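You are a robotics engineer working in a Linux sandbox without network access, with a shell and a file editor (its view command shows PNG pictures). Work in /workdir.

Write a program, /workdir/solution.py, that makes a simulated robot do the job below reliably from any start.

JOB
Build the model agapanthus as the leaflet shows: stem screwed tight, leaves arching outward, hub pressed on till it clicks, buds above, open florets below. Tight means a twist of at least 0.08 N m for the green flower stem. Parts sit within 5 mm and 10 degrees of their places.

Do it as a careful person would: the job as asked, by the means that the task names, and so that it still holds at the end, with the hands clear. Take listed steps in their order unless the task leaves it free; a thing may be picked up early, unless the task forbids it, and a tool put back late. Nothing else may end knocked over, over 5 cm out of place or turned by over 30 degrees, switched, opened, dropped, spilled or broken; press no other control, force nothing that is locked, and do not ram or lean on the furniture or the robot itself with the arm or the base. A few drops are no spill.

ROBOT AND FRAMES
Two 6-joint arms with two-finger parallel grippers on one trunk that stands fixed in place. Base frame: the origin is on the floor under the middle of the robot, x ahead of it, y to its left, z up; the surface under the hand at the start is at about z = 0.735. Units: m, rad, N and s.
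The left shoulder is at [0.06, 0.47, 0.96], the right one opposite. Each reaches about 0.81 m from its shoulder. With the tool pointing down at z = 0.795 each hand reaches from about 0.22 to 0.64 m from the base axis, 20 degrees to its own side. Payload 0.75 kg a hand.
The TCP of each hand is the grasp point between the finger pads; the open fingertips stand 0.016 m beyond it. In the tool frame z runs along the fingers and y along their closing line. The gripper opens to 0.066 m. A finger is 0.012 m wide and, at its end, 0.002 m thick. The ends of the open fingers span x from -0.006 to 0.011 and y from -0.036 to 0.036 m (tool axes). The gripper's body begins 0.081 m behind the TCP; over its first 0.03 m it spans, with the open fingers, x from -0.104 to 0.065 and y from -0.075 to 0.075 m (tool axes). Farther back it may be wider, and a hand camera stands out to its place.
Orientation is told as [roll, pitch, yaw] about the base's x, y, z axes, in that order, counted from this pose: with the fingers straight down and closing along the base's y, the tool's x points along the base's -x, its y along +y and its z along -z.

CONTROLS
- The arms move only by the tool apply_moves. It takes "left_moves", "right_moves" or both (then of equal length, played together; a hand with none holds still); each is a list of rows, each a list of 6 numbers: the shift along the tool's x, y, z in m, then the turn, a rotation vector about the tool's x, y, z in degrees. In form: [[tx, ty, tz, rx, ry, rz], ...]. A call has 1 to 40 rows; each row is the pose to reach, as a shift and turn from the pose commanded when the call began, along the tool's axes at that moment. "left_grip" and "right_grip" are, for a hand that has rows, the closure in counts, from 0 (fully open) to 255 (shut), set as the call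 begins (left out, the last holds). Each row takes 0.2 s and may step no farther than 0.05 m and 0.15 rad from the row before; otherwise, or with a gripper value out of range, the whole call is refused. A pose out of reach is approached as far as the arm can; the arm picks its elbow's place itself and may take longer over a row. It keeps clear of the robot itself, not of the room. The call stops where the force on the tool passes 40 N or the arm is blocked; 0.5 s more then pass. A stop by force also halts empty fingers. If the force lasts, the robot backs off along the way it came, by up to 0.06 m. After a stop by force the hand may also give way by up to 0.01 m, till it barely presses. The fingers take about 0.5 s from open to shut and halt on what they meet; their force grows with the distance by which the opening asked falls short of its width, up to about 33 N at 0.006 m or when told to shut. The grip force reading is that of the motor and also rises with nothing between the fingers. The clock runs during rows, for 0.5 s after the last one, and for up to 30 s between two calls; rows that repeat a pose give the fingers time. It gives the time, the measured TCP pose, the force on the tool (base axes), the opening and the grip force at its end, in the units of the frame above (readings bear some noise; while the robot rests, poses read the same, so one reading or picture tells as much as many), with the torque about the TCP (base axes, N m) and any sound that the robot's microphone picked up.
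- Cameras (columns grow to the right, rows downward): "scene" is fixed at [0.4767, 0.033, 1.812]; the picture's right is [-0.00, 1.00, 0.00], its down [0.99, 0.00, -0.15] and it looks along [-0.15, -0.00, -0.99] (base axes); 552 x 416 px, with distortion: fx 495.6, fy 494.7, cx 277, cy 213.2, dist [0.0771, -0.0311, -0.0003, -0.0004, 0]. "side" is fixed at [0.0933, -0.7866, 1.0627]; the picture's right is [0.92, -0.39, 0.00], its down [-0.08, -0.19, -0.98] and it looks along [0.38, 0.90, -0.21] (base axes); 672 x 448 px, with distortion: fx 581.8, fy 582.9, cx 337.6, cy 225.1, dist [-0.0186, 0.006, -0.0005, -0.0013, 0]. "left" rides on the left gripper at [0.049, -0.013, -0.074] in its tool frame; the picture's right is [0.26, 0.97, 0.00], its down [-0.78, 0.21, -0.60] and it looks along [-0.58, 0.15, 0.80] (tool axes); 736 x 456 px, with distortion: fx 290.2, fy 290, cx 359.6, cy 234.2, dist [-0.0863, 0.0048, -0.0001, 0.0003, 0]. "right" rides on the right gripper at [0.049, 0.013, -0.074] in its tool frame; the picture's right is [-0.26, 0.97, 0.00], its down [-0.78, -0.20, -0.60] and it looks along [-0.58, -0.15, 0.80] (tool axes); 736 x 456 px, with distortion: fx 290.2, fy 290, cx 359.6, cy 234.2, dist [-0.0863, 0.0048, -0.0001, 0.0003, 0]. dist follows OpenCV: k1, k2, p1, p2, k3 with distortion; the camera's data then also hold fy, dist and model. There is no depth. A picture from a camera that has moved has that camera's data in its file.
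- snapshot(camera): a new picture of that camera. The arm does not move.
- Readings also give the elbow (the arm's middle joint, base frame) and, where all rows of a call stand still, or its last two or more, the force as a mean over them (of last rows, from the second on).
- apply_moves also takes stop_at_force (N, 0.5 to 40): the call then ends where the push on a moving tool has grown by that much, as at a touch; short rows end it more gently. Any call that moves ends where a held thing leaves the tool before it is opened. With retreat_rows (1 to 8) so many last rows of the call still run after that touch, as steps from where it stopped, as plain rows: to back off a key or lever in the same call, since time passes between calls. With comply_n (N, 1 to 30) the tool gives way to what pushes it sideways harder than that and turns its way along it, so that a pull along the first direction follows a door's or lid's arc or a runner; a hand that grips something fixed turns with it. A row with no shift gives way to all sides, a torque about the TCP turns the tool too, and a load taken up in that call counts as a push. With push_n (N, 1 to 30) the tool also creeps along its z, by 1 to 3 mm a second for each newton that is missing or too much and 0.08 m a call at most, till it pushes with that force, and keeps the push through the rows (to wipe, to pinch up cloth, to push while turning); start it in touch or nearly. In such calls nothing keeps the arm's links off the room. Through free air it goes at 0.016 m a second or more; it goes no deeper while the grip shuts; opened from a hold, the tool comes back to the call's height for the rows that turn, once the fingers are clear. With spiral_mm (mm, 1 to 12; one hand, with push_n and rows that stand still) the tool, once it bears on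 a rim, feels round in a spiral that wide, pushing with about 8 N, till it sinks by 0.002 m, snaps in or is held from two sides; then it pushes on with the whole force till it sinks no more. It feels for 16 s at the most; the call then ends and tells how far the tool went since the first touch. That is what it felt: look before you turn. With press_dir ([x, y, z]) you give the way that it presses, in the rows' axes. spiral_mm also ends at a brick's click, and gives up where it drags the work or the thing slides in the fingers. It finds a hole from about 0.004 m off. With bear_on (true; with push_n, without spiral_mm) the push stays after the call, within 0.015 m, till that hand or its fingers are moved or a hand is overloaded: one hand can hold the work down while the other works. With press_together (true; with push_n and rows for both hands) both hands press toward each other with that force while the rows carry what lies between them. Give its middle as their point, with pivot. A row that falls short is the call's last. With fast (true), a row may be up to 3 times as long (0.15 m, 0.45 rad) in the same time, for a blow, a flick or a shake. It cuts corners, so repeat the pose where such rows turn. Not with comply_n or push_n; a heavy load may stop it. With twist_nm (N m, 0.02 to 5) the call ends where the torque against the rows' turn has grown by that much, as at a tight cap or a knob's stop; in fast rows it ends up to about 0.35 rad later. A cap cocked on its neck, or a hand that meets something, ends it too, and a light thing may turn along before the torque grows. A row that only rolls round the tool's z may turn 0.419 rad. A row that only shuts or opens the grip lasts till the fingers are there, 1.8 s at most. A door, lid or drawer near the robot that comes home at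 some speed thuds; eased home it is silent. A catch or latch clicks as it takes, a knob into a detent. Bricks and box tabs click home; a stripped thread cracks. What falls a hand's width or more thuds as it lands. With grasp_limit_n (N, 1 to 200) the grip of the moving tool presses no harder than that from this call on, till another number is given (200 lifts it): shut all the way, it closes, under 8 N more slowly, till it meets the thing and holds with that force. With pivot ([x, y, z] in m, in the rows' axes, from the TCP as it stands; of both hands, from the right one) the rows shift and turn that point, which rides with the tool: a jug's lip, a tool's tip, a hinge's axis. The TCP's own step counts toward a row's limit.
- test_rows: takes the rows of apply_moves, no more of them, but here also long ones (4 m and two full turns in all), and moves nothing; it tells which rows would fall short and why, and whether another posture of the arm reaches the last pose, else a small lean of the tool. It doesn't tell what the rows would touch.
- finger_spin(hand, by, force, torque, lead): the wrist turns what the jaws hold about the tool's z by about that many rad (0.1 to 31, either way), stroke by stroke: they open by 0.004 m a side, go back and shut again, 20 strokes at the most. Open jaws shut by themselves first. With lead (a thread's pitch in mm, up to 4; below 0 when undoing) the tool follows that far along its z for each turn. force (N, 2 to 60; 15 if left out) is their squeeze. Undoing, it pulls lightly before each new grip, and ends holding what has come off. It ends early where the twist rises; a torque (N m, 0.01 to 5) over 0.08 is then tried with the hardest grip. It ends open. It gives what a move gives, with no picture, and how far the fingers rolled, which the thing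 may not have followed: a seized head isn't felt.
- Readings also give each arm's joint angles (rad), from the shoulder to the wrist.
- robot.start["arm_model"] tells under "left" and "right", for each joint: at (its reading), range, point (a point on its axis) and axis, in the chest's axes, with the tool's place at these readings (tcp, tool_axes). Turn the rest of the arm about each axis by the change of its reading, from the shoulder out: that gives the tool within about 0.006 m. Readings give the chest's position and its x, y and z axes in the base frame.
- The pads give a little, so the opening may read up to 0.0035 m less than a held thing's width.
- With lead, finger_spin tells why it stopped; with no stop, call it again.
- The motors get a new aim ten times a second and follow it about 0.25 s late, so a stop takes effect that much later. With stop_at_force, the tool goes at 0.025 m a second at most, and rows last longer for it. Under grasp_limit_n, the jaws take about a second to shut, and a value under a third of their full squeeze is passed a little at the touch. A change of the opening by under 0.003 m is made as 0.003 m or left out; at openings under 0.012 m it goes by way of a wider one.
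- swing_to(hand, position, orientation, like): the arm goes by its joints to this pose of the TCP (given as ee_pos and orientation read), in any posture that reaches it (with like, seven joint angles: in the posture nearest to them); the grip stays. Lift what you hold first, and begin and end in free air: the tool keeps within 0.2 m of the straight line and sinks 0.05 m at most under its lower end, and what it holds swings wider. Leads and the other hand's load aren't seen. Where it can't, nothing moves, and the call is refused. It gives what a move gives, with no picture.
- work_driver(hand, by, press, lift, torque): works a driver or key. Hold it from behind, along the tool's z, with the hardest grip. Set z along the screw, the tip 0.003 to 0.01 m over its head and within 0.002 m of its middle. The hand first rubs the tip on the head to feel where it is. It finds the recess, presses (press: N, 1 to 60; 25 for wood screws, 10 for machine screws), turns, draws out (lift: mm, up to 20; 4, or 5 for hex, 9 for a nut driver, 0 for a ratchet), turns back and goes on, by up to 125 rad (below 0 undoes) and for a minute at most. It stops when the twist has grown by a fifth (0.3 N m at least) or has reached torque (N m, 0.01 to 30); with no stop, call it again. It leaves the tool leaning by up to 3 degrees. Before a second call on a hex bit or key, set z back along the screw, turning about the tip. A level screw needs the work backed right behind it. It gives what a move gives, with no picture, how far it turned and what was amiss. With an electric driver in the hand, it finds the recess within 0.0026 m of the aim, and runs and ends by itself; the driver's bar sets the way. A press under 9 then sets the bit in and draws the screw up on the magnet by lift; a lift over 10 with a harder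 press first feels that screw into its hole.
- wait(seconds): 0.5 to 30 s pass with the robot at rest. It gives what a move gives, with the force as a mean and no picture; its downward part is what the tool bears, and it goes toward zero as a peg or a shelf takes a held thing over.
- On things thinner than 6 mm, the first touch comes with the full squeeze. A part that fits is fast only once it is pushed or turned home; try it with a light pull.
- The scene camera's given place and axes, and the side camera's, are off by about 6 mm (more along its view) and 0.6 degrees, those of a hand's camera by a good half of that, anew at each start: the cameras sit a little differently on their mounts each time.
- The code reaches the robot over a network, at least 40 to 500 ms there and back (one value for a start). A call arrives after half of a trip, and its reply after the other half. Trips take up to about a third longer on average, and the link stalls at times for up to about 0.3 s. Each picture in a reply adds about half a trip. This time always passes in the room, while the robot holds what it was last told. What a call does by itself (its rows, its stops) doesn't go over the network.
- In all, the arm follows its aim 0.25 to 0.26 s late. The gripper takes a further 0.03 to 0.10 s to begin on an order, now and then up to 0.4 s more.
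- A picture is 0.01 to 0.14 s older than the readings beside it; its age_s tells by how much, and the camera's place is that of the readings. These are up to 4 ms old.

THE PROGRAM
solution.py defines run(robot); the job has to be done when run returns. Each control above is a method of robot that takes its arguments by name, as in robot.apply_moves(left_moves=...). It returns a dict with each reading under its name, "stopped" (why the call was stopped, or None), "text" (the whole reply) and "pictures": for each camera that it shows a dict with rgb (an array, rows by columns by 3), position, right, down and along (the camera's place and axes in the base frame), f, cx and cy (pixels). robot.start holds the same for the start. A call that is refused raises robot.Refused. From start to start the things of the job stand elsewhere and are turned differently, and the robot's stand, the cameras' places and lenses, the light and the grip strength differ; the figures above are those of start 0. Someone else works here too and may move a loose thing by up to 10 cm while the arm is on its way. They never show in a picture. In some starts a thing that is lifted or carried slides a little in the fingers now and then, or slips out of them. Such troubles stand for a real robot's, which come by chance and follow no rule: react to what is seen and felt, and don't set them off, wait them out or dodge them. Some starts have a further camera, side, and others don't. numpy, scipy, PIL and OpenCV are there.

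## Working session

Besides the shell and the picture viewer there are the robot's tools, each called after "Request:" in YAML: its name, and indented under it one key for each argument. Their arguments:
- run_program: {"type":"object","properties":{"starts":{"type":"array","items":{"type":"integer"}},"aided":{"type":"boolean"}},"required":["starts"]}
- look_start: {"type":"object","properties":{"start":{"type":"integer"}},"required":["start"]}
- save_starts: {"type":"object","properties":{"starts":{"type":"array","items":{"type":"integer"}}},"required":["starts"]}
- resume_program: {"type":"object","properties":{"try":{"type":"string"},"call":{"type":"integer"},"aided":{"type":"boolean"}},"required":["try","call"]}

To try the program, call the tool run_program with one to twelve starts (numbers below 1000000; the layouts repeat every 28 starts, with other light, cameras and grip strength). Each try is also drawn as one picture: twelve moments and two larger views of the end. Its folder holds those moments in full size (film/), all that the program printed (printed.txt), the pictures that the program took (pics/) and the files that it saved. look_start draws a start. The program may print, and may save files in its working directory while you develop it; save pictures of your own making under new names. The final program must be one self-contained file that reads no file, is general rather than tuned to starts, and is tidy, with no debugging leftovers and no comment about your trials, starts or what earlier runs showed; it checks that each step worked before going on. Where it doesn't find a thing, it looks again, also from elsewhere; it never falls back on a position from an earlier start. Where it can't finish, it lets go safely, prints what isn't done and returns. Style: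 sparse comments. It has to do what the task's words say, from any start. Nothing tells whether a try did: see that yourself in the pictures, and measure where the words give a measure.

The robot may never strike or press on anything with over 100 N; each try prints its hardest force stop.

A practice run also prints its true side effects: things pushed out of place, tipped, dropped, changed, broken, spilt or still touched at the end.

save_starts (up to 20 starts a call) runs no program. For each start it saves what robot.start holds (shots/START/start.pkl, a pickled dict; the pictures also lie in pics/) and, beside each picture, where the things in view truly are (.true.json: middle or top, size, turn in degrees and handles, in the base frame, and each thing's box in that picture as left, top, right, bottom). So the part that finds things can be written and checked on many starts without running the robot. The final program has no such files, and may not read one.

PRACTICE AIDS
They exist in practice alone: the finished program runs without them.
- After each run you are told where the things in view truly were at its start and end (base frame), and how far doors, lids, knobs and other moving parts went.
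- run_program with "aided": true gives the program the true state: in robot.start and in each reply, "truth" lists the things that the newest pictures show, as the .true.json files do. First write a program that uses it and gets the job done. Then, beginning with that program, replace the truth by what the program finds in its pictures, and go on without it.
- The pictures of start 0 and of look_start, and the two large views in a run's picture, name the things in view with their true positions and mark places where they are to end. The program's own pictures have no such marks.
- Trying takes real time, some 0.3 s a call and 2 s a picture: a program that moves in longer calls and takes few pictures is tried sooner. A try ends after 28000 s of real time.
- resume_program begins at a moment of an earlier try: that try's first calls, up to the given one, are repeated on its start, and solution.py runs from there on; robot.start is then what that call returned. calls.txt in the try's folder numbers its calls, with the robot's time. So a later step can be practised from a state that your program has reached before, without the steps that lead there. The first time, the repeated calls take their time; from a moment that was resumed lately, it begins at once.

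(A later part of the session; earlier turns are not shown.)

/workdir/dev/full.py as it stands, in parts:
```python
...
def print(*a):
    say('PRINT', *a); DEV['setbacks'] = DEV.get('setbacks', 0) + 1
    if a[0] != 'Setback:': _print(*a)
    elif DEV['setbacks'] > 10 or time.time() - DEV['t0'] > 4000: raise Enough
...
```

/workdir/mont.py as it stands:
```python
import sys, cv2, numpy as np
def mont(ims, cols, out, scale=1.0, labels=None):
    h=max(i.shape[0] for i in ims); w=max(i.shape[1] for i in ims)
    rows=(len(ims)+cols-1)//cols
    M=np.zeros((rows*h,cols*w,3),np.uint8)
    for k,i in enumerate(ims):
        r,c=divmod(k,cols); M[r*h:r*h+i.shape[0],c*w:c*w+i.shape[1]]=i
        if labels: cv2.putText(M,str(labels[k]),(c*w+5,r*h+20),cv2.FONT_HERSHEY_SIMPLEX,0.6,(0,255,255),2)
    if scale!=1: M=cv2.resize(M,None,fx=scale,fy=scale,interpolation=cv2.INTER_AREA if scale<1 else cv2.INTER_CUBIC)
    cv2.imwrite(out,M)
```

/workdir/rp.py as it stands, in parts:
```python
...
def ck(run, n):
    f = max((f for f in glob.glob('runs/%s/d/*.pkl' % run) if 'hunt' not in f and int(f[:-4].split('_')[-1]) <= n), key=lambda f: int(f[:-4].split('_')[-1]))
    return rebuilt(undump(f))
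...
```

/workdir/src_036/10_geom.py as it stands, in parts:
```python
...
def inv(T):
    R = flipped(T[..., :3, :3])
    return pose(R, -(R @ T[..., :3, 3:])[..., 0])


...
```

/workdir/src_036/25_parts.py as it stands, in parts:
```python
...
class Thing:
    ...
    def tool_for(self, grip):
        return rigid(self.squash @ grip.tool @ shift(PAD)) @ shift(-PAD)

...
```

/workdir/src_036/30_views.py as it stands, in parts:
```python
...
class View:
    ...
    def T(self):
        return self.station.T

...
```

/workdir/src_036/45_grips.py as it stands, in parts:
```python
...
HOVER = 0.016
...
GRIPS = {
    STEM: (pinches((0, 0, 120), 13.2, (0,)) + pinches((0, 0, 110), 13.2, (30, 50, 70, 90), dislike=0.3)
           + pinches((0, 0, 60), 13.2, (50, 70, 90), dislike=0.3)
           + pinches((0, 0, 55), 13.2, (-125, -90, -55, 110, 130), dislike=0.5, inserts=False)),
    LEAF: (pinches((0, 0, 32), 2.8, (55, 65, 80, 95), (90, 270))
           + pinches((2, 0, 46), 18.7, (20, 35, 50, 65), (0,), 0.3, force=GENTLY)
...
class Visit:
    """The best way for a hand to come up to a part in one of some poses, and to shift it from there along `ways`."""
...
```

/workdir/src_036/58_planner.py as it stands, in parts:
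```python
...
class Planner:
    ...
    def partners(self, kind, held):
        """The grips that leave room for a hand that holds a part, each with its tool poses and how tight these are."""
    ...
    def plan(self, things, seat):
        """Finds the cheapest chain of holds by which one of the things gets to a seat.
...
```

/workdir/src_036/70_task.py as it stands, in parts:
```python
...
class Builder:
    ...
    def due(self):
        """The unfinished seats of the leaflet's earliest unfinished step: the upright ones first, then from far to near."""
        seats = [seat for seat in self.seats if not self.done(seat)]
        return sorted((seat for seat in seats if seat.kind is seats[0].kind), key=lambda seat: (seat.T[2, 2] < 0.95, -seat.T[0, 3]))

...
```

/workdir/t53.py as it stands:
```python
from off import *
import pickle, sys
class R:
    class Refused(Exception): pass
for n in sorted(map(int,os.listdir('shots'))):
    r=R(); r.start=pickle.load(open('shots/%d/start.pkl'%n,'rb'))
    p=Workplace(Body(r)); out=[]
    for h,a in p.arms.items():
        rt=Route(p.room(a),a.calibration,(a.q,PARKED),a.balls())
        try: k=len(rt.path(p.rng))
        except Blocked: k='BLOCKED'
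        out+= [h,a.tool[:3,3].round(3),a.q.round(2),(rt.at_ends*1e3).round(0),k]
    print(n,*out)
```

```bash
cd /workdir; cat src/58_planner.py src/45_grips.py
```

```text
# ---------------------------------------------------------------- planning

Meeting = namedtuple('Meeting', 'giver posture grip')
HANDOVER, DEAREST = 2.0, 16.0


def key_of(grip):
    return grip.tool.tobytes(), grip.opening


def at_home(thing):
    return thing.kind in HOMES and thing.T[2, 2] > 0.98


def way_out(thing):
    return thing.T[:3, 2] if thing.T[2, 3] > TABLE + 0.15 else EZ


class Planner:
    """Works out by which hands and grips a part can get to its seat."""

    def __init__(self, place):
        self.place, self.arms = place, place.arms
        spots = carry(place.one(BENCH).T, place.rng.uniform([-0.27, -0.36, 0.07], [-0.07, 0.3, 0.42], (30000, 3)))
        tools = pose(Rotation.random(len(spots), place.rng).as_matrix(), spots)
        self.in_the_air, self.pairings = {}, {}
        for arm in self.arms.values():
            q, costs = effort(arm.calibration, tools[:, None] @ APPROACH[::2])
            good = (costs < 0.7) & (norm(spots - shoulder(OTHER[arm.hand]), axis=1) < 0.78)
            self.in_the_air[arm] = tools[good], q[good], costs[good] + 3 * (spots[good, 2] - TABLE)

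    def takings(self, thing, grips=None, ways=(), along=(), more=()):
        """The visits by which a free hand gets hold of a thing, best first. Unless grips are given, it is to be lifted."""
        room = self.place.room(without=[thing, *along], more=more)
        if grips is None:
            grips = GRIPS[thing.kind] + ([] if at_home(thing) else PICKING_GRIPS.get(thing.kind, []))
            ways = np.outer((0.02, 0.04), way_out(thing))
        visits = [Visit(arm, room, grip, turned(thing.T, thing.kind), np.reshape(ways, (-1, 3)))
                  for arm in self.arms.values() if not arm.load for grip in grips]
        return sorted((visit for visit in visits if np.isfinite(visit.cost)), key=lambda visit: visit.cost + visit.grip.dislike)

    def taking(self, thing, grips=None, ways=()):
        for visit in self.takings(thing, grips, ways):
            return visit
        raise Blocked('no hand gets at the %s' % thing.kind.name)

    def partners(self, kind, held):
        """The grips that leave room for a hand that holds a part, each with its tool poses and how tight these are."""
        if key_of(held) not in self.pairings:
            hand = Room([cloud_of(hand_meshes(T, held.opening)) for T in APPROACH] + [cloud_of(hand_meshes(np.eye(4), held.width))], -1)
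            self.pairings[key_of(held)] = partners = []
            for grip in GRIPS[kind]:
                tools = turned(np.eye(4), kind)[::2] @ grip.tool
                gaps = hand.clearance(inv(held.tool) @ tools[:, None] @ APPROACH, hand_balls(grip.opening)).min(1) - 0.003
                if gaps.max() > 0:
                    partners.append((grip, tools[gaps > 0], tightness(gaps[gaps > 0])))
        return self.pairings[key_of(held)]

    def meeting(self, giver, room, kind, held, grip, tools, crowding):
        """Where the other hand can take over what the giver holds, or None."""
        taker, balls = giver.other, hand_balls(grip.opening)
        offered, postures, costs = self.in_the_air[giver]
        some = np.nonzero(room.tree.query(offered[:, :3, 3], distance_upper_bound=0.07)[0] > 0.06)[0][:8000 // len(tools)]
        runs, totals = effort(taker.calibration, (offered[some, None] @ inv(held.tool) @ tools)[:, :, None] @ APPROACH[::2])
        totals += costs[some, None] + crowding
        loaded = np.r_[hand_balls(held.opening), load_balls(kind, inv(held.tool))]
        for i, j in zip(*np.unravel_index(np.argsort(totals, None)[:min(80, np.isfinite(totals).sum())], totals.shape)):
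            posture = postures[some[i]]
            if (room.arm_clearance(giver.calibration, posture, loaded).min() > 0.015
                    and room.arm_clearance(taker.calibration, runs[i, j], balls).min() > 0.015
                    and Room([cloud_of(giver.meshes(q)[3:]) for q in posture]).arm_clearance(taker.calibration, runs[i, j], balls).min() > 0.015):
                return Meeting(giver, posture[-1], grip._replace(tool=tools[j]))
        return None

    def plan(self, things, seat):
        """Finds the cheapest chain of holds by which one of the things gets to a seat.

        Returns that thing and the chain's first step, a Visit or a Meeting; or else two Nones.
        """
        room = self.place.room(without=things if len(things) == 1 else ())
        ways = np.outer((seat.depth / 2, seat.depth + HOVER), seat.T[:3, 2])
        placings, reached, queue, numbers = {}, set(), [], itertools.count()

        def placing(arm, grip):
            if (arm, key_of(grip)) not in placings:
                placings[arm, key_of(grip)] = Visit(arm, room, grip, seat.poses, ways)
            return placings[arm, key_of(grip)]

        def offer(cost, arm, grip, *rest):
            to_come = min(placing(arm, grip).cost if grip.inserts else np.inf, HANDOVER + easiest)
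            heapq.heappush(queue, (cost + to_come, next(numbers), cost, arm, grip, *rest))

        easiest = min(placing(arm, grip).cost + grip.dislike for arm in self.arms.values() for grip in GRIPS[seat.kind] if grip.inserts)
        for thing in things:
            if thing.holder:
                offer(0, self.arms[thing.holder], self.arms[thing.holder].hold._replace(tool=inv(thing.T)), thing, None, None)
            for visit in () if thing.holder else self.takings(thing):
                offer(visit.cost + visit.grip.dislike, visit.arm, visit.pattern, thing, visit, None)
        best = DEAREST, None, None
        while queue and queue[0][0] < best[0]:
            cost, arm, grip, thing, first, passing = heapq.heappop(queue)[2:]
            if (arm, key_of(grip)) in reached:
                continue
            meeting = passing and self.meeting(arm.other, room, seat.kind, *passing)
            if meeting or not passing:
                reached.add((arm, key_of(grip)))
                if grip.inserts and cost + placing(arm, grip).cost < best[0]:
                    best = cost + placing(arm, grip).cost, thing, first or meeting or placing(arm, grip)
                for partner, tools, crowding in self.partners(seat.kind, grip) if cost + HANDOVER + easiest < best[0] else ():
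                    offer(cost + HANDOVER + partner.dislike + crowding.min(), arm.other, partner,
                          thing, first or meeting, (grip, partner, tools, crowding))
        return best[1:]


# ------------------------------------------------------------------- grips

Grip = namedtuple('Grip', 'tool width opening force dislike inserts')
BACKS = np.array([0.036, 0.016, 0])
APPROACH = shift(-np.outer(BACKS, EZ))
HOVER = 0.016
GENTLY = 4
ACROSS = [sign * lean for sign in (1, -1) for lean in range(45, 136, 15)]


def pinches(at, width, leans, turns=(0,), dislike=0.0, play=10, force=200, within=np.eye(4), inserts=True):
    """Grips on a point of a part (mm), with the fingers leaning from its axis and turned about it (degrees).

    A positive lean puts the hand's camera on the side of the part's foot.
    """
    point = within @ shift(np.array(at) / 1000)
    return [Grip(point @ spin(np.radians(turn)) @ spin(np.radians(lean), 1) @ spin(np.pi, 0) @ shift(-PAD),
                 width / 1000, (width + play) / 1000, force, dislike, inserts) for lean in leans for turn in turns]


def fingertips(at, width, dislike, turns=(0,), back=2.5, within=np.eye(4), inserts=False):
    """Shallow grips, for a part that lies close to the table."""
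    return [grip._replace(tool=grip.tool @ shift(-back / 1000 * EZ)) for lean in ACROSS
            for grip in pinches(at, width, (lean,), turns, dislike + abs(abs(lean) - 90) / 60, 5, 15, within, inserts and 45 < lean < 110)]


def on_blade(outward, height, slope):
    return shift(np.array([outward, 0, height]) / 1000) @ spin(np.radians(slope), 1)


GRIPS = {
    STEM: (pinches((0, 0, 120), 13.2, (0,)) + pinches((0, 0, 110), 13.2, (30, 50, 70, 90), dislike=0.3)
           + pinches((0, 0, 60), 13.2, (50, 70, 90), dislike=0.3)
           + pinches((0, 0, 55), 13.2, (-125, -90, -55, 110, 130), dislike=0.5, inserts=False)),
    LEAF: (pinches((0, 0, 32), 2.8, (55, 65, 80, 95), (90, 270))
           + pinches((2, 0, 46), 18.7, (20, 35, 50, 65), (0,), 0.3, force=GENTLY)
           + pinches((5.7, 0, 59), 20, (0, 15, 30, 45), (0, 180), 0.6, force=GENTLY)
           + pinches((17, 0, 76.6), 20, (0, 15, 30), (0, 180), 1.2, force=GENTLY)
           + pinches((0, 0, 0), 2.4, (55, 75, 95), (90, 270), 0.8, within=on_blade(11.3, 67.9, 33))
           + pinches((0, 0, 0), 2.2, (-90, 60, 90, 120), (90, 270), 0.5, within=on_blade(25.5, 82.5, 56), inserts=False)
           + pinches((0, 0, 28), 2.8, (-120, -90, -60, 120), (90, 270), 0.5, inserts=False)),
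    HUB: ([grip for tube in FLORET_TUBES for grip in pinches((0, 0, 24), 9.2, (-25, -10, 10, 30, 50), play=8, within=tube)]
          + pinches((0, 0, 6), 14.6, (110, 140, 180), range(0, 360, 36), 0.5, inserts=False)),
    BUD: (pinches((0, 0, 32), 4.4, (45, 55, 65, 80, 95)) + pinches((0, 0, 63), 13.7, (0, 25, 50, 75), dislike=0.8, force=15)
          + pinches((0, 0, 63), 13.7, (-120, -90, -60, 100, 125), dislike=0.8, force=15, inserts=False)),
    FLORET: (pinches((0, 0, 30), 4.5, (55, 65, 80, 95, 110), dislike=0.2, play=9)
             + pinches((0, 0, 51), 12.2, (80, 95, 110), dislike=0.6, force=15, play=9)
             + pinches((0, 0, 51), 12.2, (-130, -105, -80, 130), dislike=0.6, force=15, play=9, inserts=False)
             + pinches((0, 0, 30), 4.5, (-130, -95, -60, 130), dislike=0.6, play=9, inserts=False)
             + pinches((0, 0, 10), 4.5, (90, 135), dislike=1.0, play=9, inserts=False)),
}
PICKING_GRIPS = {
    STEM: fingertips((0, 0, 28), 13.2, 1.5) + fingertips((0, 0, 6.7), 24.8, 2),
    LEAF: (fingertips((0, 0, 30), 2.8, 1.5, (90, 270), 6) + fingertips((0, 0, 0), 2.2, 1.5, (90, 270), 6, on_blade(25.5, 82.5, 56))
           + [grip for at, width in (((0, 0, 22), 15.2), ((2, 0, 46), 18.7), ((11.3, 0, 67.9), 20), ((34, 0, 88.3), 18.1))
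              for grip in pinches(at, width, range(-165, 180, 30), (0, 180), 1.5, play=8, force=GENTLY, inserts=False)]),
    BUD: fingertips((0, 0, 63), 13.7, 1.2) + fingertips((0, 0, 35), 4.4, 1.5, inserts=True),
    FLORET: (fingertips((0, 0, 53), 12.4, 1.2, inserts=True) + fingertips((0, 0, 35), 4.5, 1.5, inserts=True)
             + fingertips((0, 0, 15), 4.5, 2)),
}
STUD = pinches((0, 0, 48), 5.9, (0, 15, 30, 45), range(0, 360, 15))
SHAFT = GRIPS[STEM][:1]
COLLAR = pinches((0, 0, 9), 24.8, (45, 55, 65), force=24)
CROWN = [grip for lean in (0, 10, 20) for grip in pinches((0, 0, 60), 0, (lean,), range(0, 360, 30), lean / 20, play=0)]


def effort(calibration, poses):
    """The joint angles for short runs of tool poses, and how awkward each run is."""
    q, stretch = calibration.joints(poses)
    ease = comfort(q, stretch).min(-1)
    usable = (ease > 0) & (np.ptp(q, axis=-2).max(-1) < 0.9)
    return q, np.where(usable, (1 - ease) ** 2 + 0.1 * np.abs(q[..., 0, 3::2]).sum(-1), np.inf)


def tightness(gaps):
    return np.where(gaps > 0, 3 * ramp(gaps, 0.009, 0) ** 2, np.inf)


def turned(T, kind):
    """All poses that look the same as the poses T."""
    turns = spin(np.radians(np.arange(0, 360, 10 if kind.round else 360)))
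    return (np.reshape(T, (-1, 1, 4, 4)) @ turns).reshape(-1, 4, 4)


class Visit:
    """The best way for a hand to come up to a part in one of some poses, and to shift it from there along `ways`."""

    def __init__(self, arm, room, grip, parts, ways):
        at = (parts @ grip.tool)[:, None]
        q, costs = effort(arm.calibration, np.concatenate([at @ APPROACH, shift(ways) @ at], 1))
        balls, checked = hand_balls(grip.opening, grip.width), np.isinf(costs)
        while not checked[costs.argmin()]:
            some = [n for n in np.argsort(costs) if not checked[n]][:4]
            gaps = room.clearance(at[some, 0], balls)
            if (gaps > 0).any():
                gaps[gaps > 0] = room.arm_clearance(arm.calibration, q[some][gaps > 0], balls).min(-1)
            costs[some] += tightness(gaps)
            checked[some] = True
        self.arm, self.pattern, self.choice = arm, grip, costs.argmin()
        self.cost, self.postures = costs.min(), q[self.choice]
        self.grip = grip._replace(tool=inv(parts[0]) @ at[self.choice, 0])
```

```bash
cd /workdir && cat tl.py; python tl.py 036_start41 370 445 | cut -c1-220
```

```text
import sys
run, lo, hi = sys.argv[1], int(sys.argv[2]), int(sys.argv[3]); skip = sys.argv[4].split(',') if len(sys.argv) > 4 else ['drive', 'travel']
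for l in open('runs/%s/trace.txt' % run):
    if l[0] == '[' and lo <= int(l[1:].split()[0]) <= hi:
        head, rest = l.split('] ', 1)
        if not any(rest.strip().startswith(s) for s in skip): print(head.split()[0][1:], ' '.join(rest.split())[:230])
371 measure [0.91] leaf [12.5 0.1 68.9] z[-0.27 -0. -0.96] yaw 0 in right
371 INSERT leaf right 0.2
374 measure [0.95] plinth [387.4 89.5 734.7] z[-0. 0. 1.] yaw 86
377 measure [0.95] leaf [12.5 0.1 68.8] z[-0.26 0. -0.96] yaw 0 in right
377 measure [0.94 0.96] leaf [12.5 0.1 68.8] z[-0.26 0. -0.96] yaw 0 in right plinth [387.8 89.7 734.6] z[-0. 0. 1.] yaw 86
377 sight aside 0.7 over mouth 17.9 turn 0.2
380 measure [0.9 0.98] leaf [12.2 0.1 68.8] z[-0.26 0. -0.97] yaw 0 in right plinth [388. 89.8 735.3] z[-0.01 0. 1. ] yaw 86
380 sight aside 0.5 over mouth 5.5 turn 0.2
384 measure [0.89 0.98] leaf [12.6 0.1 68.8] z[-0.27 0. -0.96] yaw 0 in right plinth [387.8 89.7 735.1] z[-0.01 0. 1. ] yaw 86
384 sight aside 0.4 over mouth 3.7 turn 0.3
392 measure [0.92 0.97] leaf [12.5 0.2 68.8] z[-0.26 -0. -0.96] yaw 0 in right plinth [387.8 89.6 734.9] z[-0.01 0. 1. ] yaw 86
392 sight aside 1.5 over mouth 1.4 turn 0.3
401 measure [0.9 0.96] leaf [12.2 0.2 68.9] z[-0.26 -0. -0.97] yaw 0 in right plinth [387.8 89.5 734.9] z[-0.01 0. 1. ] yaw 86
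401 sight aside 0.9 over mouth -5.2 turn 0.3
404 measure [0.94 0.96] leaf [11.7 0.2 69. ] z[-0.25 -0. -0.97] yaw 0 in right plinth [387.8 89.6 734.9] z[-0.01 0. 1. ] yaw 86
404 sight aside 0.8 over mouth -7.7 turn 0.6
407 measure [0.91 0.97] leaf [12.2 0.2 68.9] z[-0.26 -0. -0.97] yaw 0 in right plinth [387.8 89.6 734.9] z[-0.01 0. 1. ] yaw 86
407 sight aside 0.2 over mouth -11.3 turn 0.3
410 measure [0.91 0.97] leaf [13.2 0.2 68.8] z[-0.27 -0. -0.96] yaw 0 in right plinth [387.8 89.6 734.9] z[-0.01 0. 1. ] yaw 86
410 sight aside 0.4 over mouth -15.7 turn 0.9
414 CLOSEUPS [0.384 0.045 0.813] []
414 confirm True 0.95 leaf [385.4 58. 759.7] z[-0.01 -0.06 1. ] yaw -94
414 HOLDS True leaf [0.4 0.1 3.5]
414 POINT leaf2_414
414 TAKE leaf [ 525.8 -219.2 740.1] z[-0.01 0. 1. ] yaw -90 right 1 0.7
418 measure [0.92] leaf [ 524.3 -219.4 740.1] z[-0.01 0. 1. ] yaw -90
420 measure [0.96] leaf [ 521.8 -219.2 740.1] z[-0.01 0. 1. ] yaw -91
422 grip right 0.0013
424 measure [0.58] leaf [29.1 -0.6 27.8] z[-0.87 0.01 -0.49] yaw -89 in right
424 measure [0.5] leaf [23.7 -1.9 47.3] z[-0.33 0.06 -0.94] yaw -93 in right
424 measure [0.72] leaf [27.6 -0.5 29.8] z[-0.85 0.02 -0.53] yaw -91 in right
424 measure [0.67] leaf [24.1 -1.2 37.6] z[-0.53 0.06 -0.85] yaw -93 in right
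424 measure [0.54] leaf [32.8 -1.3 40.3] z[-0.66 0.05 -0.75] yaw -92 in right
424 measure [0.09] leaf [20.5 -1.3 34.8] z[ 0.19 0.08 -0.98] yaw -89 in right
424 measure [0.65] leaf [23.6 -1.2 35.7] z[-0.41 0.07 -0.91] yaw -93 in right
424 PRINT Setback: the leaf could not be got into a fitting hold
424 POINT recover_424
425 PUTDOWN right
429 FORGET leaf [505.5 14.9 740.8] z[ 0.26 -0.35 0.9 ] yaw -69
433 CLOSEUPS [ 0.524 -0.014 0.765] ['leaf']
440 confirm True 0.88 floret [ 411.1 -117.9 736. ] z[0.62 0.75 0.24] yaw 138
440 confirm False 0.1 leaf [505.5 14.9 740.8] z[ 0.26 -0.35 0.9 ] yaw -69
440 ADD leaf [504.9 24.7 747. ] z[ 0.86 -0.44 -0.27] yaw -28
440 POINT leaf2_440
440 SHOVE leaf [504.9 24.7 747. ] z[ 0.86 -0.44 -0.27] yaw -28
441 grip right 0.0
444 grip right 0.0
445 measure [0.87] leaf [504.2 25.2 747.1] z[ 0.86 -0.45 -0.25] yaw -28
```

Request:
save_starts:
  starts: [28,29,31,32,33,34,35,36,37,40,43,44,45,55,58,67,70,83,86,98]

```text
shots/28: start.pkl, pics/000_scene.true.json, pics/000_right.true.json, pics/000_left.true.json, pics/000_side.true.json
shots/29: start.pkl, pics/000_scene.true.json, pics/000_right.true.json, pics/000_left.true.json, pics/000_side.true.json
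shots/31: start.pkl, pics/000_scene.true.json, pics/000_right.true.json, pics/000_left.true.json, pics/000_side.true.json
shots/32: start.pkl, pics/000_scene.true.json, pics/000_right.true.json, pics/000_left.true.json, pics/000_side.true.json
shots/33: start.pkl, pics/000_scene.true.json, pics/000_right.true.json, pics/000_left.true.json, pics/000_side.true.json
shots/34: start.pkl, pics/000_scene.true.json, pics/000_right.true.json, pics/000_left.true.json, pics/000_side.true.json
shots/35: start.pkl, pics/000_scene.true.json, pics/000_right.true.json, pics/000_left.true.json, pics/000_side.true.json
shots/36: start.pkl, pics/000_scene.true.json, pics/000_right.true.json, pics/000_left.true.json, pics/000_side.true.json
shots/37: start.pkl, pics/000_scene.true.json, pics/000_right.true.json, pics/000_left.true.json, pics/000_side.true.json
shots/40: start.pkl, pics/000_scene.true.json, pics/000_right.true.json, pics/000_left.true.json, pics/000_side.true.json
shots/43: start.pkl, pics/000_scene.true.json, pics/000_right.true.json, pics/000_left.true.json, pics/000_side.true.json
shots/44: start.pkl, pics/000_scene.true.json, pics/000_right.true.json, pics/000_left.true.json, pics/000_side.true.json
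shots/45: start.pkl, pics/000_scene.true.json, pics/000_right.true.json, pics/000_left.true.json, pics/000_side.true.json
shots/55: start.pkl, pics/000_scene.true.json, pics/000_right.true.json, pics/000_left.true.json, pics/000_side.true.json
shots/58: start.pkl, pics/000_scene.true.json, pics/000_right.true.json, pics/000_left.true.json, pics/000_side.true.json
shots/67: start.pkl, pics/000_scene.true.json, pics/000_right.true.json, pics/000_left.true.json, pics/000_side.true.json
shots/70: start.pkl, pics/000_scene.true.json, pics/000_right.true.json, pics/000_left.true.json, pics/000_side.true.json
shots/83: start.pkl, pics/000_scene.true.json, pics/000_right.true.json, pics/000_left.true.json, pics/000_side.true.json
shots/86: start.pkl, pics/000_scene.true.json, pics/000_right.true.json, pics/000_left.true.json, pics/000_side.true.json
shots/98: start.pkl, pics/000_scene.true.json, pics/000_right.true.json, pics/000_left.true.json, pics/000_side.true.json
```

```bash
cd /workdir && python t53.py | awk '$1>=28' | cut -c1-200; for x in 036_start26:423 036_start27:418 036_start27:695 036_start39:444 035_start18:476; do r=${x%:*}; n=${x#*:}; echo == $x; python tl.py $r $((n-12)) $n | cut -c1-150; done; cat tr.py; cat pc.py; cat fits.py
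```

```text
28 left [0.266 0.116 1.075] [ 1.04  0.18  1.28 -0.    1.69  1.04] [30. 30.] 105 right [ 0.33  -0.128  1.042] [0.9  0.27 1.27 0.   1.61 0.9 ] [30. 30.] 100
29 left [0.338 0.105 1.015] [ 0.92  0.36  1.23 -0.    1.57  0.92] [30. 30.] 106 right [ 0.305 -0.18   1.086] [ 0.87  0.08  1.39 -0.    1.69  0.87] [30. 30.] 88
31 left [0.33  0.129 1.   ] [ 0.9   0.28  1.4  -0.    1.48  0.9 ] [30. 30.] 94 right [ 0.335 -0.114  1.007] [ 0.91  0.33  1.3  -0.    1.52  0.91] [30. 30.] 101
32 left [0.278 0.086 1.074] [ 1.06  0.31  1.11 -0.    1.74  1.05] [30. 30.] 117 right [ 0.376 -0.183  1.007] [0.74 0.24 1.42 0.   1.49 0.73] [30. 30.] 84
33 left [0.329 0.131 0.986] [ 0.9   0.27  1.45 -0.    1.43  0.9 ] [30. 30.] 92 right [ 0.343 -0.239  1.071] [0.68 0.03 1.5  0.   1.62 0.68] [30. 30.] 72
34 left [0.377 0.18  0.982] [0.74 0.27 1.48 0.   1.41 0.74] [30. 30.] 82 right [ 0.373 -0.189  1.023] [0.73 0.22 1.41 0.   1.53 0.73] [30. 30.] 84
35 left [0.333 0.121 1.046] [0.91 0.3  1.21 0.   1.64 0.91] [30. 30.] 104 right [ 0.385 -0.161  0.959] [0.76 0.35 1.44 0.   1.37 0.76] [30. 30.] 87
36 left [0.329 0.133 1.027] [ 0.9   0.26  1.34 -0.    1.55  0.9 ] [30. 30.] 96 right [ 0.374 -0.186  1.003] [0.73 0.24 1.45 0.   1.47 0.73] [30. 30.] 82
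37 left [0.283 0.064 1.072] [1.07 0.4  0.97 0.   1.78 1.07] [30. 30.] 127 right [ 0.35  -0.229  1.01 ] [0.69 0.08 1.64 0.   1.43 0.69] [30. 30.] 66
40 left [0.436 0.273 0.99 ] [0.48 0.24 1.48 0.   1.43 0.48] [24. 30.] 68 right [ 0.279 -0.079  1.052] [1.06 0.33 1.16 0.   1.67 1.06] [30. 30.] 116
42 left [0.489 0.344 0.98 ] [0.28 0.33 1.39 0.   1.43 0.28] [-7. 30.] BLOCKED right [ 0.351 -0.042  1.001] [0.97 0.62 0.85 0.   1.69 0.97] [30. 30.] 134
43 left [0.374 0.186 0.993] [0.73 0.24 1.48 0.   1.43 0.73] [30. 30.] 81 right [ 0.387 -0.157  0.96 ] [0.76 0.36 1.41 0.   1.38 0.76] [30. 30.] 89
44 left [0.33  0.129 1.028] [ 0.9   0.27  1.32 -0.    1.56  0.9 ] [30. 30.] 98 right [ 0.318 -0.156  1.022] [0.88 0.17 1.48 0.   1.5  0.88] [30. 30.] 87
45 left [0.363 0.207 1.036] [ 0.71  0.15  1.46 -0.    1.54  0.71] [30. 30.] 78 right [ 0.333 -0.12   1.004] [ 0.91  0.31  1.34 -0.    1.5   0.91] [30. 30.] 98
55 left [0.413 0.261 0.986] [0.54 0.2  1.56 0.   1.4  0.53] [30. 30.] 66 right [ 0.349 -0.057  1.022] [0.96 0.56 0.88 0.   1.71 0.96] [30. 30.] 130
58 left [0.338 0.247 1.08 ] [ 0.68  0.    1.51 -0.    1.65  0.67] [30. 30.] 70 right [ 0.337 -0.107  0.988] [0.92 0.36 1.32 0.   1.48 0.92] [30. 30.] 101
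67 left [0.399 0.324 1.064] [ 0.41  0.04  1.51 -0.    1.6   0.41] [30. 30.] 57 right [ 0.285 -0.052  1.07 ] [ 1.08  0.45  0.9  -0.    1.81  1.08] [30. 30.] 132
70 left [0.346 0.236 1.024] [ 0.69  0.05  1.63 -0.    1.47  0.69] [30. 30.] 66 right [ 0.284 -0.058  1.045] [1.07 0.41 1.06 0.   1.69 1.07] [30. 30.] 123
83 left [0.464 0.323 1.003] [ 0.35  0.26  1.42 -0.    1.48  0.35] [-4. 30.] 65 right [ 0.28  -0.073  1.073] [ 1.06  0.36  1.04 -0.    1.76  1.06] [30. 30.] 122
86 left [0.425 0.333 1.051] [0.36 0.11 1.46 0.   1.58 0.36] [30. 30.] 59 right [ 0.347 -0.07   0.991] [ 0.95  0.5   1.09 -0.    1.57  0.95] [30. 30.] 118
98 left [0.363 0.209 1.056] [ 0.71  0.14  1.4  -0.    1.61  0.71] [30. 30.] 81 right [ 0.34  -0.098  1.018] [0.93 0.38 1.18 0.   1.59 0.93] [30. 30.] 109
== 036_start26:423
411 measure [0.93] leaf [ 468.5 -224.7 738.8] z[-0.01 0. 1. ] yaw -90
416 measure [0.96] leaf [ 466.8 -224.8 738.9] z[-0. 0. 1.] yaw -90
421 grip right 0.0015
423 measure [0.79] leaf [28.7 -0.3 27.2] z[-0.8 0.02 -0.6 ] yaw -91 in right
423 measure [0.83] leaf [26.3 -2. 41.5] z[-0.61 0.06 -0.79] yaw -93 in right
423 PRINT Setback: the leaf could not be got into a fitting hold
423 POINT recover_423
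== 036_start27:418
406 measure [0.83] leaf [434.1 -89.8 739.5] z[-0. 0.01 1. ] yaw -119
411 measure [0.9] leaf [433.8 -89.1 739.4] z[0.02 0. 1. ] yaw -117
416 grip left 0.0013
418 measure [0.7] leaf [28. -0.5 27. ] z[-0.77 0.02 -0.63] yaw -90 in left
418 measure [0.25] leaf [22.7 0.2 39.2] z[-0.08 -0.02 -1. ] yaw -92 in left
418 measure [0.56] leaf [39. -2.3 11.6] z[-0.96 0.09 0.26] yaw -96 in left
418 measure [0.56] leaf [39.3 -1.6 25. ] z[-0.87 0.04 -0.5 ] yaw -92 in left
418 measure [0.4] leaf [30.2 0.5 46.2] z[-0.43 -0.02 -0.9 ] yaw -89 in left
418 measure [0.53] leaf [42.2 -2.1 20.5] z[-0.97 0.07 -0.24] yaw -93 in left
418 measure [0.71] leaf [27.3 -0.4 27.3] z[-0.69 0.01 -0.73] yaw -90 in left
418 PRINT Setback: the leaf could not be got into a fitting hold
418 POINT recover_418
== 036_start27:695
685 measure [0.68] leaf [-26.2 -0.1 -3.8] z[0.91 0. 0.42] yaw 91 in right
688 measure [0.86] leaf [-26.1 -0.6 -2.4] z[0.91 0.02 0.41] yaw 91 in right
691 grip left 0.0198
695 measure [0.87] leaf [ 2.9 0.3 74.1] z[-0.23 0.01 -0.97] yaw -1 in left
695 PRINT Setback: the leaf could not be got into a fitting hold
695 POINT recover_695
== 036_start39:444
434 CLOSEUPS [0.375 0.234 0.812] []
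434 confirm True 0.85 leaf [377.8 222.2 759.8] z[-0.02 0.06 1. ] yaw 98
434 HOLDS True leaf [ 0.4 -0.1 3.2]
434 POINT leaf3_434
434 TAKE leaf [528.4 -93.1 739.5] z[-0. 0.01 1. ] yaw -89 right 1 0.8
437 measure [0.94] leaf [526.6 -94.8 739.6] z[-0.01 0. 1. ] yaw -89
440 measure [0.89] leaf [524.1 -94.7 739.7] z[-0.01 0.01 1. ] yaw -90
442 grip right 0.0013
444 measure [0.8] leaf [30. -0.2 25.3] z[-0.78 0.04 -0.62] yaw -91 in right
444 measure [0.75] leaf [29.8 -0.4 27.1] z[-0.78 0.04 -0.63] yaw -91 in right
444 measure [0.77] leaf [27.4 -1.8 36.6] z[-0.64 0.07 -0.77] yaw -93 in right
444 measure [0.79] leaf [28.5 -0.9 30.3] z[-0.66 0.06 -0.75] yaw -92 in right
444 measure [0.77] leaf [28.9 -0.9 30.1] z[-0.72 0.05 -0.69] yaw -92 in right
444 measure [0.75] leaf [29.9 -0.4 27.2] z[-0.79 0.03 -0.61] yaw -91 in right
444 measure [0.77] leaf [29.2 -0.8 29.2] z[-0.75 0.04 -0.66] yaw -91 in right
444 PRINT Setback: the leaf could not be got into a fitting hold
444 POINT recover_444
== 035_start18:476
467 measure [0.75] leaf [30.5 1.4 30.2] z[-0.79 -0.05 -0.61] yaw 92 in left
472 grip right 0.0022
476 measure [0.79] leaf [ 69.6 -48. 35.4] z[-0.61 0.76 -0.23] yaw -137 in right
476 measure [0.8] leaf [ 69.8 -48. 34.5] z[-0.61 0.76 -0.23] yaw -137 in right
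476 measure [0.73] leaf [ 71.1 -48.7 31.6] z[-0.61 0.77 -0.19] yaw -138 in right
476 measure [0.77] leaf [ 70.1 -48.3 33.9] z[-0.61 0.76 -0.22] yaw -137 in right
476 measure [0.8] leaf [ 70. -48.1 34.1] z[-0.61 0.76 -0.22] yaw -137 in right
476 measure [0.79] leaf [ 70. -48. 33.8] z[-0.61 0.76 -0.22] yaw -137 in right
476 measure [0.79] leaf [ 69.7 -48.1 34.9] z[-0.61 0.76 -0.23] yaw -137 in right
476 PRINT Setback: the leaf could not be got into a fitting hold
476 POINT recover_476
import pickle, sys
def log(run):
    f = open('runs/%s/log.pkl' % run, 'rb'); out = []
    while True:
        try: out.append(pickle.load(f))
        except Exception: return out
if __name__ == '__main__':
    L = log(sys.argv[1])
    for n in sys.argv[3:]:
        d = next(d for d in L[::-1] if d['n'] <= int(n) and d.get('truth'))
        print(d['n'], *[{k: v for k, v in t.items() if k not in ('name', 'box')} for t in d['truth'] if sys.argv[2] in t['name']], sep='\n  ')
# pc.py RUN:call[,call..][@x,y,r] ... -> raw pictures of snapshot calls
import sys, glob, cv2, numpy as np
from tr import log
from mont import mont
ims, labels = [], []
for a in sys.argv[1:]:
    run, calls = a.split(':'); L = log(run); S = [d['n'] for d in L if d['call'] == 'snapshot']
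    P = sorted((f for f in glob.glob('runs/%s/pics/*.png' % run) if '/000_' not in f), key=lambda f: int(f.split('/')[-1].split('_')[0])); F = dict(zip(S[::-1], P[::-1]))
    for n in eval('[%s]' % calls):
        n = max(k for k in F if k <= n); ims.append(cv2.resize(cv2.imread(F[n]), (736, 456))); labels.append('%s %d %s' % (run[9:], n, F[n].split('_')[-1][:-4]))
mont(ims, 2, 'v/a.png', 1 if len(ims) <= 4 else 0.8, labels)
# fits.py RUN:calls|slice ... -> overlays of the last fit at or before each call
import sys, glob, cv2, numpy as np
from mont import mont
ims, labels = [], []
for a in sys.argv[1:]:
    run, calls = a.split(':', 1); fs = sorted(glob.glob('runs/%s/f/*.jpg' % run)); N = lambda f: int(f.split('/')[-1][:4])
    fs = eval('fs[%s]' % calls) if ':' in calls else [[f for f in fs if N(f) <= n][-1] for n in eval('[%s]' % calls)]
    for f in fs:
        im = cv2.imread(f)
        for k in range(im.shape[1] // 480): ims.append(im[:, 480 * k:480 * k + 480]); labels.append('%s %d' % (run[9:], N(f)))
mont(ims, min(len(ims), 4), 'v/a.png', 1 if len(ims) < 4 else 0.75, labels)
```

```bash
cd /workdir && cat > t54.py <<'E'
from rp import *
for x in sys.argv[1:]:
    run,n=x.split(':'); b=ck(run,int(n)); arm=next(a for a in b.arms.values() if a.load); t=arm.load; seat=b.due()[0]; P=b.planner
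    print('==',x,arm.hand,'plinth',b.plinth.T[:3,3].round(3),'seat x',seat.T[:3,0].round(2),'T',(t.T[:3,3]*1e3).round(1),t.T[:3,2].round(2),'nominal',(inv(t.tool_for(arm.hold))[:3,3]*1e3).round(1),inv(t.tool_for(arm.hold))[:3,2].round(2), 'open',arm.hold.opening)
    room=b.place.room(without=[t]); ways=np.outer((seat.depth/2,seat.depth+HOVER),seat.T[:3,2])
    for a in b.arms.values():
        print(' placings',a.hand,[(i,round(v.cost+g.dislike,1)) for i,g in enumerate(GRIPS[t.kind]) if g.inserts and np.isfinite((v:=Visit(a,room,g,seat.poses,ways)).cost)])
    G=GRIPS[t.kind]; idx=lambda g: next(i for i,h in enumerate(G) if h is g)
    print(' held is',[i for i,g in enumerate(G) if np.allclose(g.tool,arm.hold.tool)])
    for name,held in (('nominal',arm.hold),('actual',arm.hold._replace(tool=inv(t.T)))):
        print(' ',name,'direct',Visit(arm,room,held,seat.poses,ways).cost,'partners',[(idx(g),c.min().round(1)) for g,_,c in P.partners(t.kind,held)])
    print(' plan',type(P.plan([t],seat)[1]).__name__)
E
python t54.py 036_start41:424 036_start26:423 036_start27:418 036_start27:695 036_start39:444 035_start18:476 035_start21:703 2>&1 | sed 's/np.float64//g'; python pc.py 036_start41:424 036_start26:423 036_start27:418 036_start39:444
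```

```text
Traceback (most recent call last):
  File "/workdir/t54.py", line 3, in <module>
    run,n=x.split(':'); b=ck(run,int(n)); arm=next(a for a in b.arms.values() if a.load); t=arm.load; seat=b.due()[0]; P=b.planner
                                                                                                           ~~~~~^^
  File "src/70_task.py", line 247, in due
    seats = [seat for seat in self.seats if not self.done(seat)]
                                                ~~~~~~~~~^^^^^^
  File "src/70_task.py", line 30, in done
    return seat.part and (seat.kind not in self.fasteners or seat in self.fastened)
                                           ^^^^^^^^^^^^^^
AttributeError: 'Builder' object has no attribute 'fasteners'. Did you mean: 'fastened'?
```

```bash
cd /workdir && sed -i 's/b=ck(run,int(n)); arm/b=ck(run,int(n)); b.fasteners={STEM:b.screw,HUB:b.press}; arm/' t54.py && python t54.py 036_start41:424 036_start26:423 036_start27:418 036_start27:695 036_start39:444 035_start18:476 035_start21:703 2>&1 | sed 's/np.float64//g'
```

```text
== 036_start41:424 right plinth [0.388 0.09  0.735] seat x [-1.    0.07 -0.01] T [24.1 -1.2 37.6] [-0.53  0.06 -0.85] nominal [29.2  0.  28.4] [-0.82  0.   -0.57] open 0.0128
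 placings left [(8, (0.6)), (9, (0.6)), (10, (0.6)), (11, (3.0)), (14, (0.7)), (16, (0.8)), (18, (0.9)), (20, (1.3)), (21, (4.3)), (22, (1.3)), (24, (1.4)), (27, (1.7)), (29, (4.2))]
 placings right [(28, (4.7))]
 held is [1]
  nominal direct inf partners [(26, (1.7)), (28, (2.0)), (30, (2.5)), (33, (0.0)), (34, (0.0)), (36, (0.0)), (38, (0.0))]
  actual direct inf partners []
 plan NoneType
== 036_start26:423 right plinth [0.346 0.054 0.735] seat x [-0.92  0.38 -0.  ] T [26.3 -2.  41.5] [-0.61  0.06 -0.79] nominal [29.2 -0.  28.4] [-0.82  0.   -0.57] open 0.0128
 placings left [(8, (0.5)), (9, (0.6)), (14, (0.7)), (16, (0.8)), (18, (1.3)), (20, (1.3)), (22, (1.3)), (24, (1.4))]
 placings right []
 held is [1]
  nominal direct inf partners [(26, (1.7)), (28, (2.0)), (30, (2.5)), (33, (0.0)), (34, (0.0)), (36, (0.0)), (38, (0.0))]
  actual direct inf partners []
 plan NoneType
== 036_start27:418 left plinth [0.353 0.196 0.735] seat x [ 0.04 -1.   -0.  ] T [27.3 -0.4 27.3] [-0.69  0.01 -0.73] nominal [29.2 -0.  28.4] [-0.82  0.   -0.57] open 0.0128
 placings left [(1, (0.5)), (8, (0.6)), (9, (0.6)), (14, (0.9)), (16, (0.9)), (20, (1.4)), (22, (1.5)), (24, (1.5)), (27, (1.1))]
 placings right [(10, (0.9)), (11, (1.1)), (18, (1.1)), (27, (1.7))]
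 held is [1]
  nominal direct 0.5454782571210659 partners [(26, (1.7)), (28, (2.0)), (30, (2.5)), (33, (0.0)), (34, (0.0)), (36, (0.0)), (38, (0.0))]
  actual direct inf partners []
 plan NoneType
== 036_start27:695 left plinth [0.354 0.196 0.735] seat x [-1.   -0.04  0.  ] T [ 2.9  0.3 74.1] [-0.23  0.01 -0.97] nominal [12.8 -0.  68.5] [-0.26  0.   -0.97] open 0.03
 placings left [(8, (0.6)), (9, (0.6)), (14, (0.7)), (16, (0.9)), (18, (0.9)), (20, (1.3)), (22, (1.3)), (24, (1.4)), (29, (4.8))]
 placings right []
 held is [14]
  nominal direct 0.149925187843996 partners [(6, (0.8)), (7, (0.8)), (40, (0.0)), (41, (0.0)), (42, (0.0)), (43, (0.0)), (46, (0.0)), (47, (0.0))]
  actual direct 0.1429905865284678 partners [(5, (2.2)), (6, (0.2)), (7, (0.1)), (40, (0.0)), (41, (0.0)), (42, (0.0)), (43, (0.0)), (46, (0.0)), (47, (0.0))]
 plan Visit
== 036_start39:444 right plinth [0.382 0.191 0.735] seat x [-0.99 -0.13 -0.  ] T [28.5 -0.9 30.3] [-0.66  0.06 -0.75] nominal [29.2 -0.  28.4] [-0.82  0.   -0.57] open 0.0128
 placings left [(8, (0.6)), (9, (0.6)), (10, (0.7)), (11, (3.4)), (14, (0.8)), (16, (0.9)), (18, (0.9)), (20, (1.3)), (22, (1.4)), (24, (1.4)), (29, (4.8))]
 placings right []
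 held is [1]
  nominal direct inf partners [(26, (1.7)), (28, (2.0)), (30, (2.5)), (33, (0.0)), (34, (0.0)), (36, (0.0)), (38, (0.0))]
  actual direct inf partners []
 plan NoneType
== 035_start18:476 right plinth [0.352 0.094 0.735] seat x [-0.34  0.94  0.  ] T [ 69.8 -48.   34.5] [-0.61  0.76 -0.23] nominal [ 61.3 -54.1  43.6] [-0.48  0.83 -0.28] open 0.012199999999999999
 placings left [(0, (1.5)), (8, (0.5)), (9, (1.5)), (10, (0.9)), (11, (1.6)), (14, (0.7)), (16, (1.3)), (18, (1.5)), (20, (1.2)), (21, (4.8)), (22, (1.3)), (24, (1.8))]
 placings right [(0, (1.8))]
 held is [35]
  nominal direct inf partners [(0, (0.0)), (2, (0.0)), (4, (0.0)), (6, (0.0)), (17, (1.4)), (19, (0.0)), (40, (0.0)), (41, (0.0)), (43, (0.0)), (45, (0.0)), (46, (0.0)), (47, (0.0))]
  actual direct inf partners [(0, (0.3)), (2, (0.0)), (4, (0.0)), (6, (0.0)), (19, (0.3)), (40, (0.0)), (41, (0.0)), (43, (0.0)), (45, (0.0)), (46, (0.0)), (47, (1.5))]
 plan Meeting
== 035_start21:703 left plinth [ 0.388 -0.097  0.735] seat x [-0.55 -0.65 -0.53] T [27.7  1.2 34.7] [-0.69 -0.02 -0.72] nominal [29.2 -0.  28.4] [-0.82  0.   -0.57] open 0.0144
 placings left [(1, (0.1)), (2, (0.2)), (3, (0.4)), (4, (0.4)), (8, (1.1))]
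 placings right [(0, (0.3)), (1, (0.4)), (2, (0.4)), (3, (0.6)), (5, (0.8)), (6, (1.1)), (7, (1.1)), (8, (1.3))]
 held is []
  nominal direct 0.11485734480739906 partners [(7, (2.8))]
  actual direct inf partners []
 plan NoneType
```

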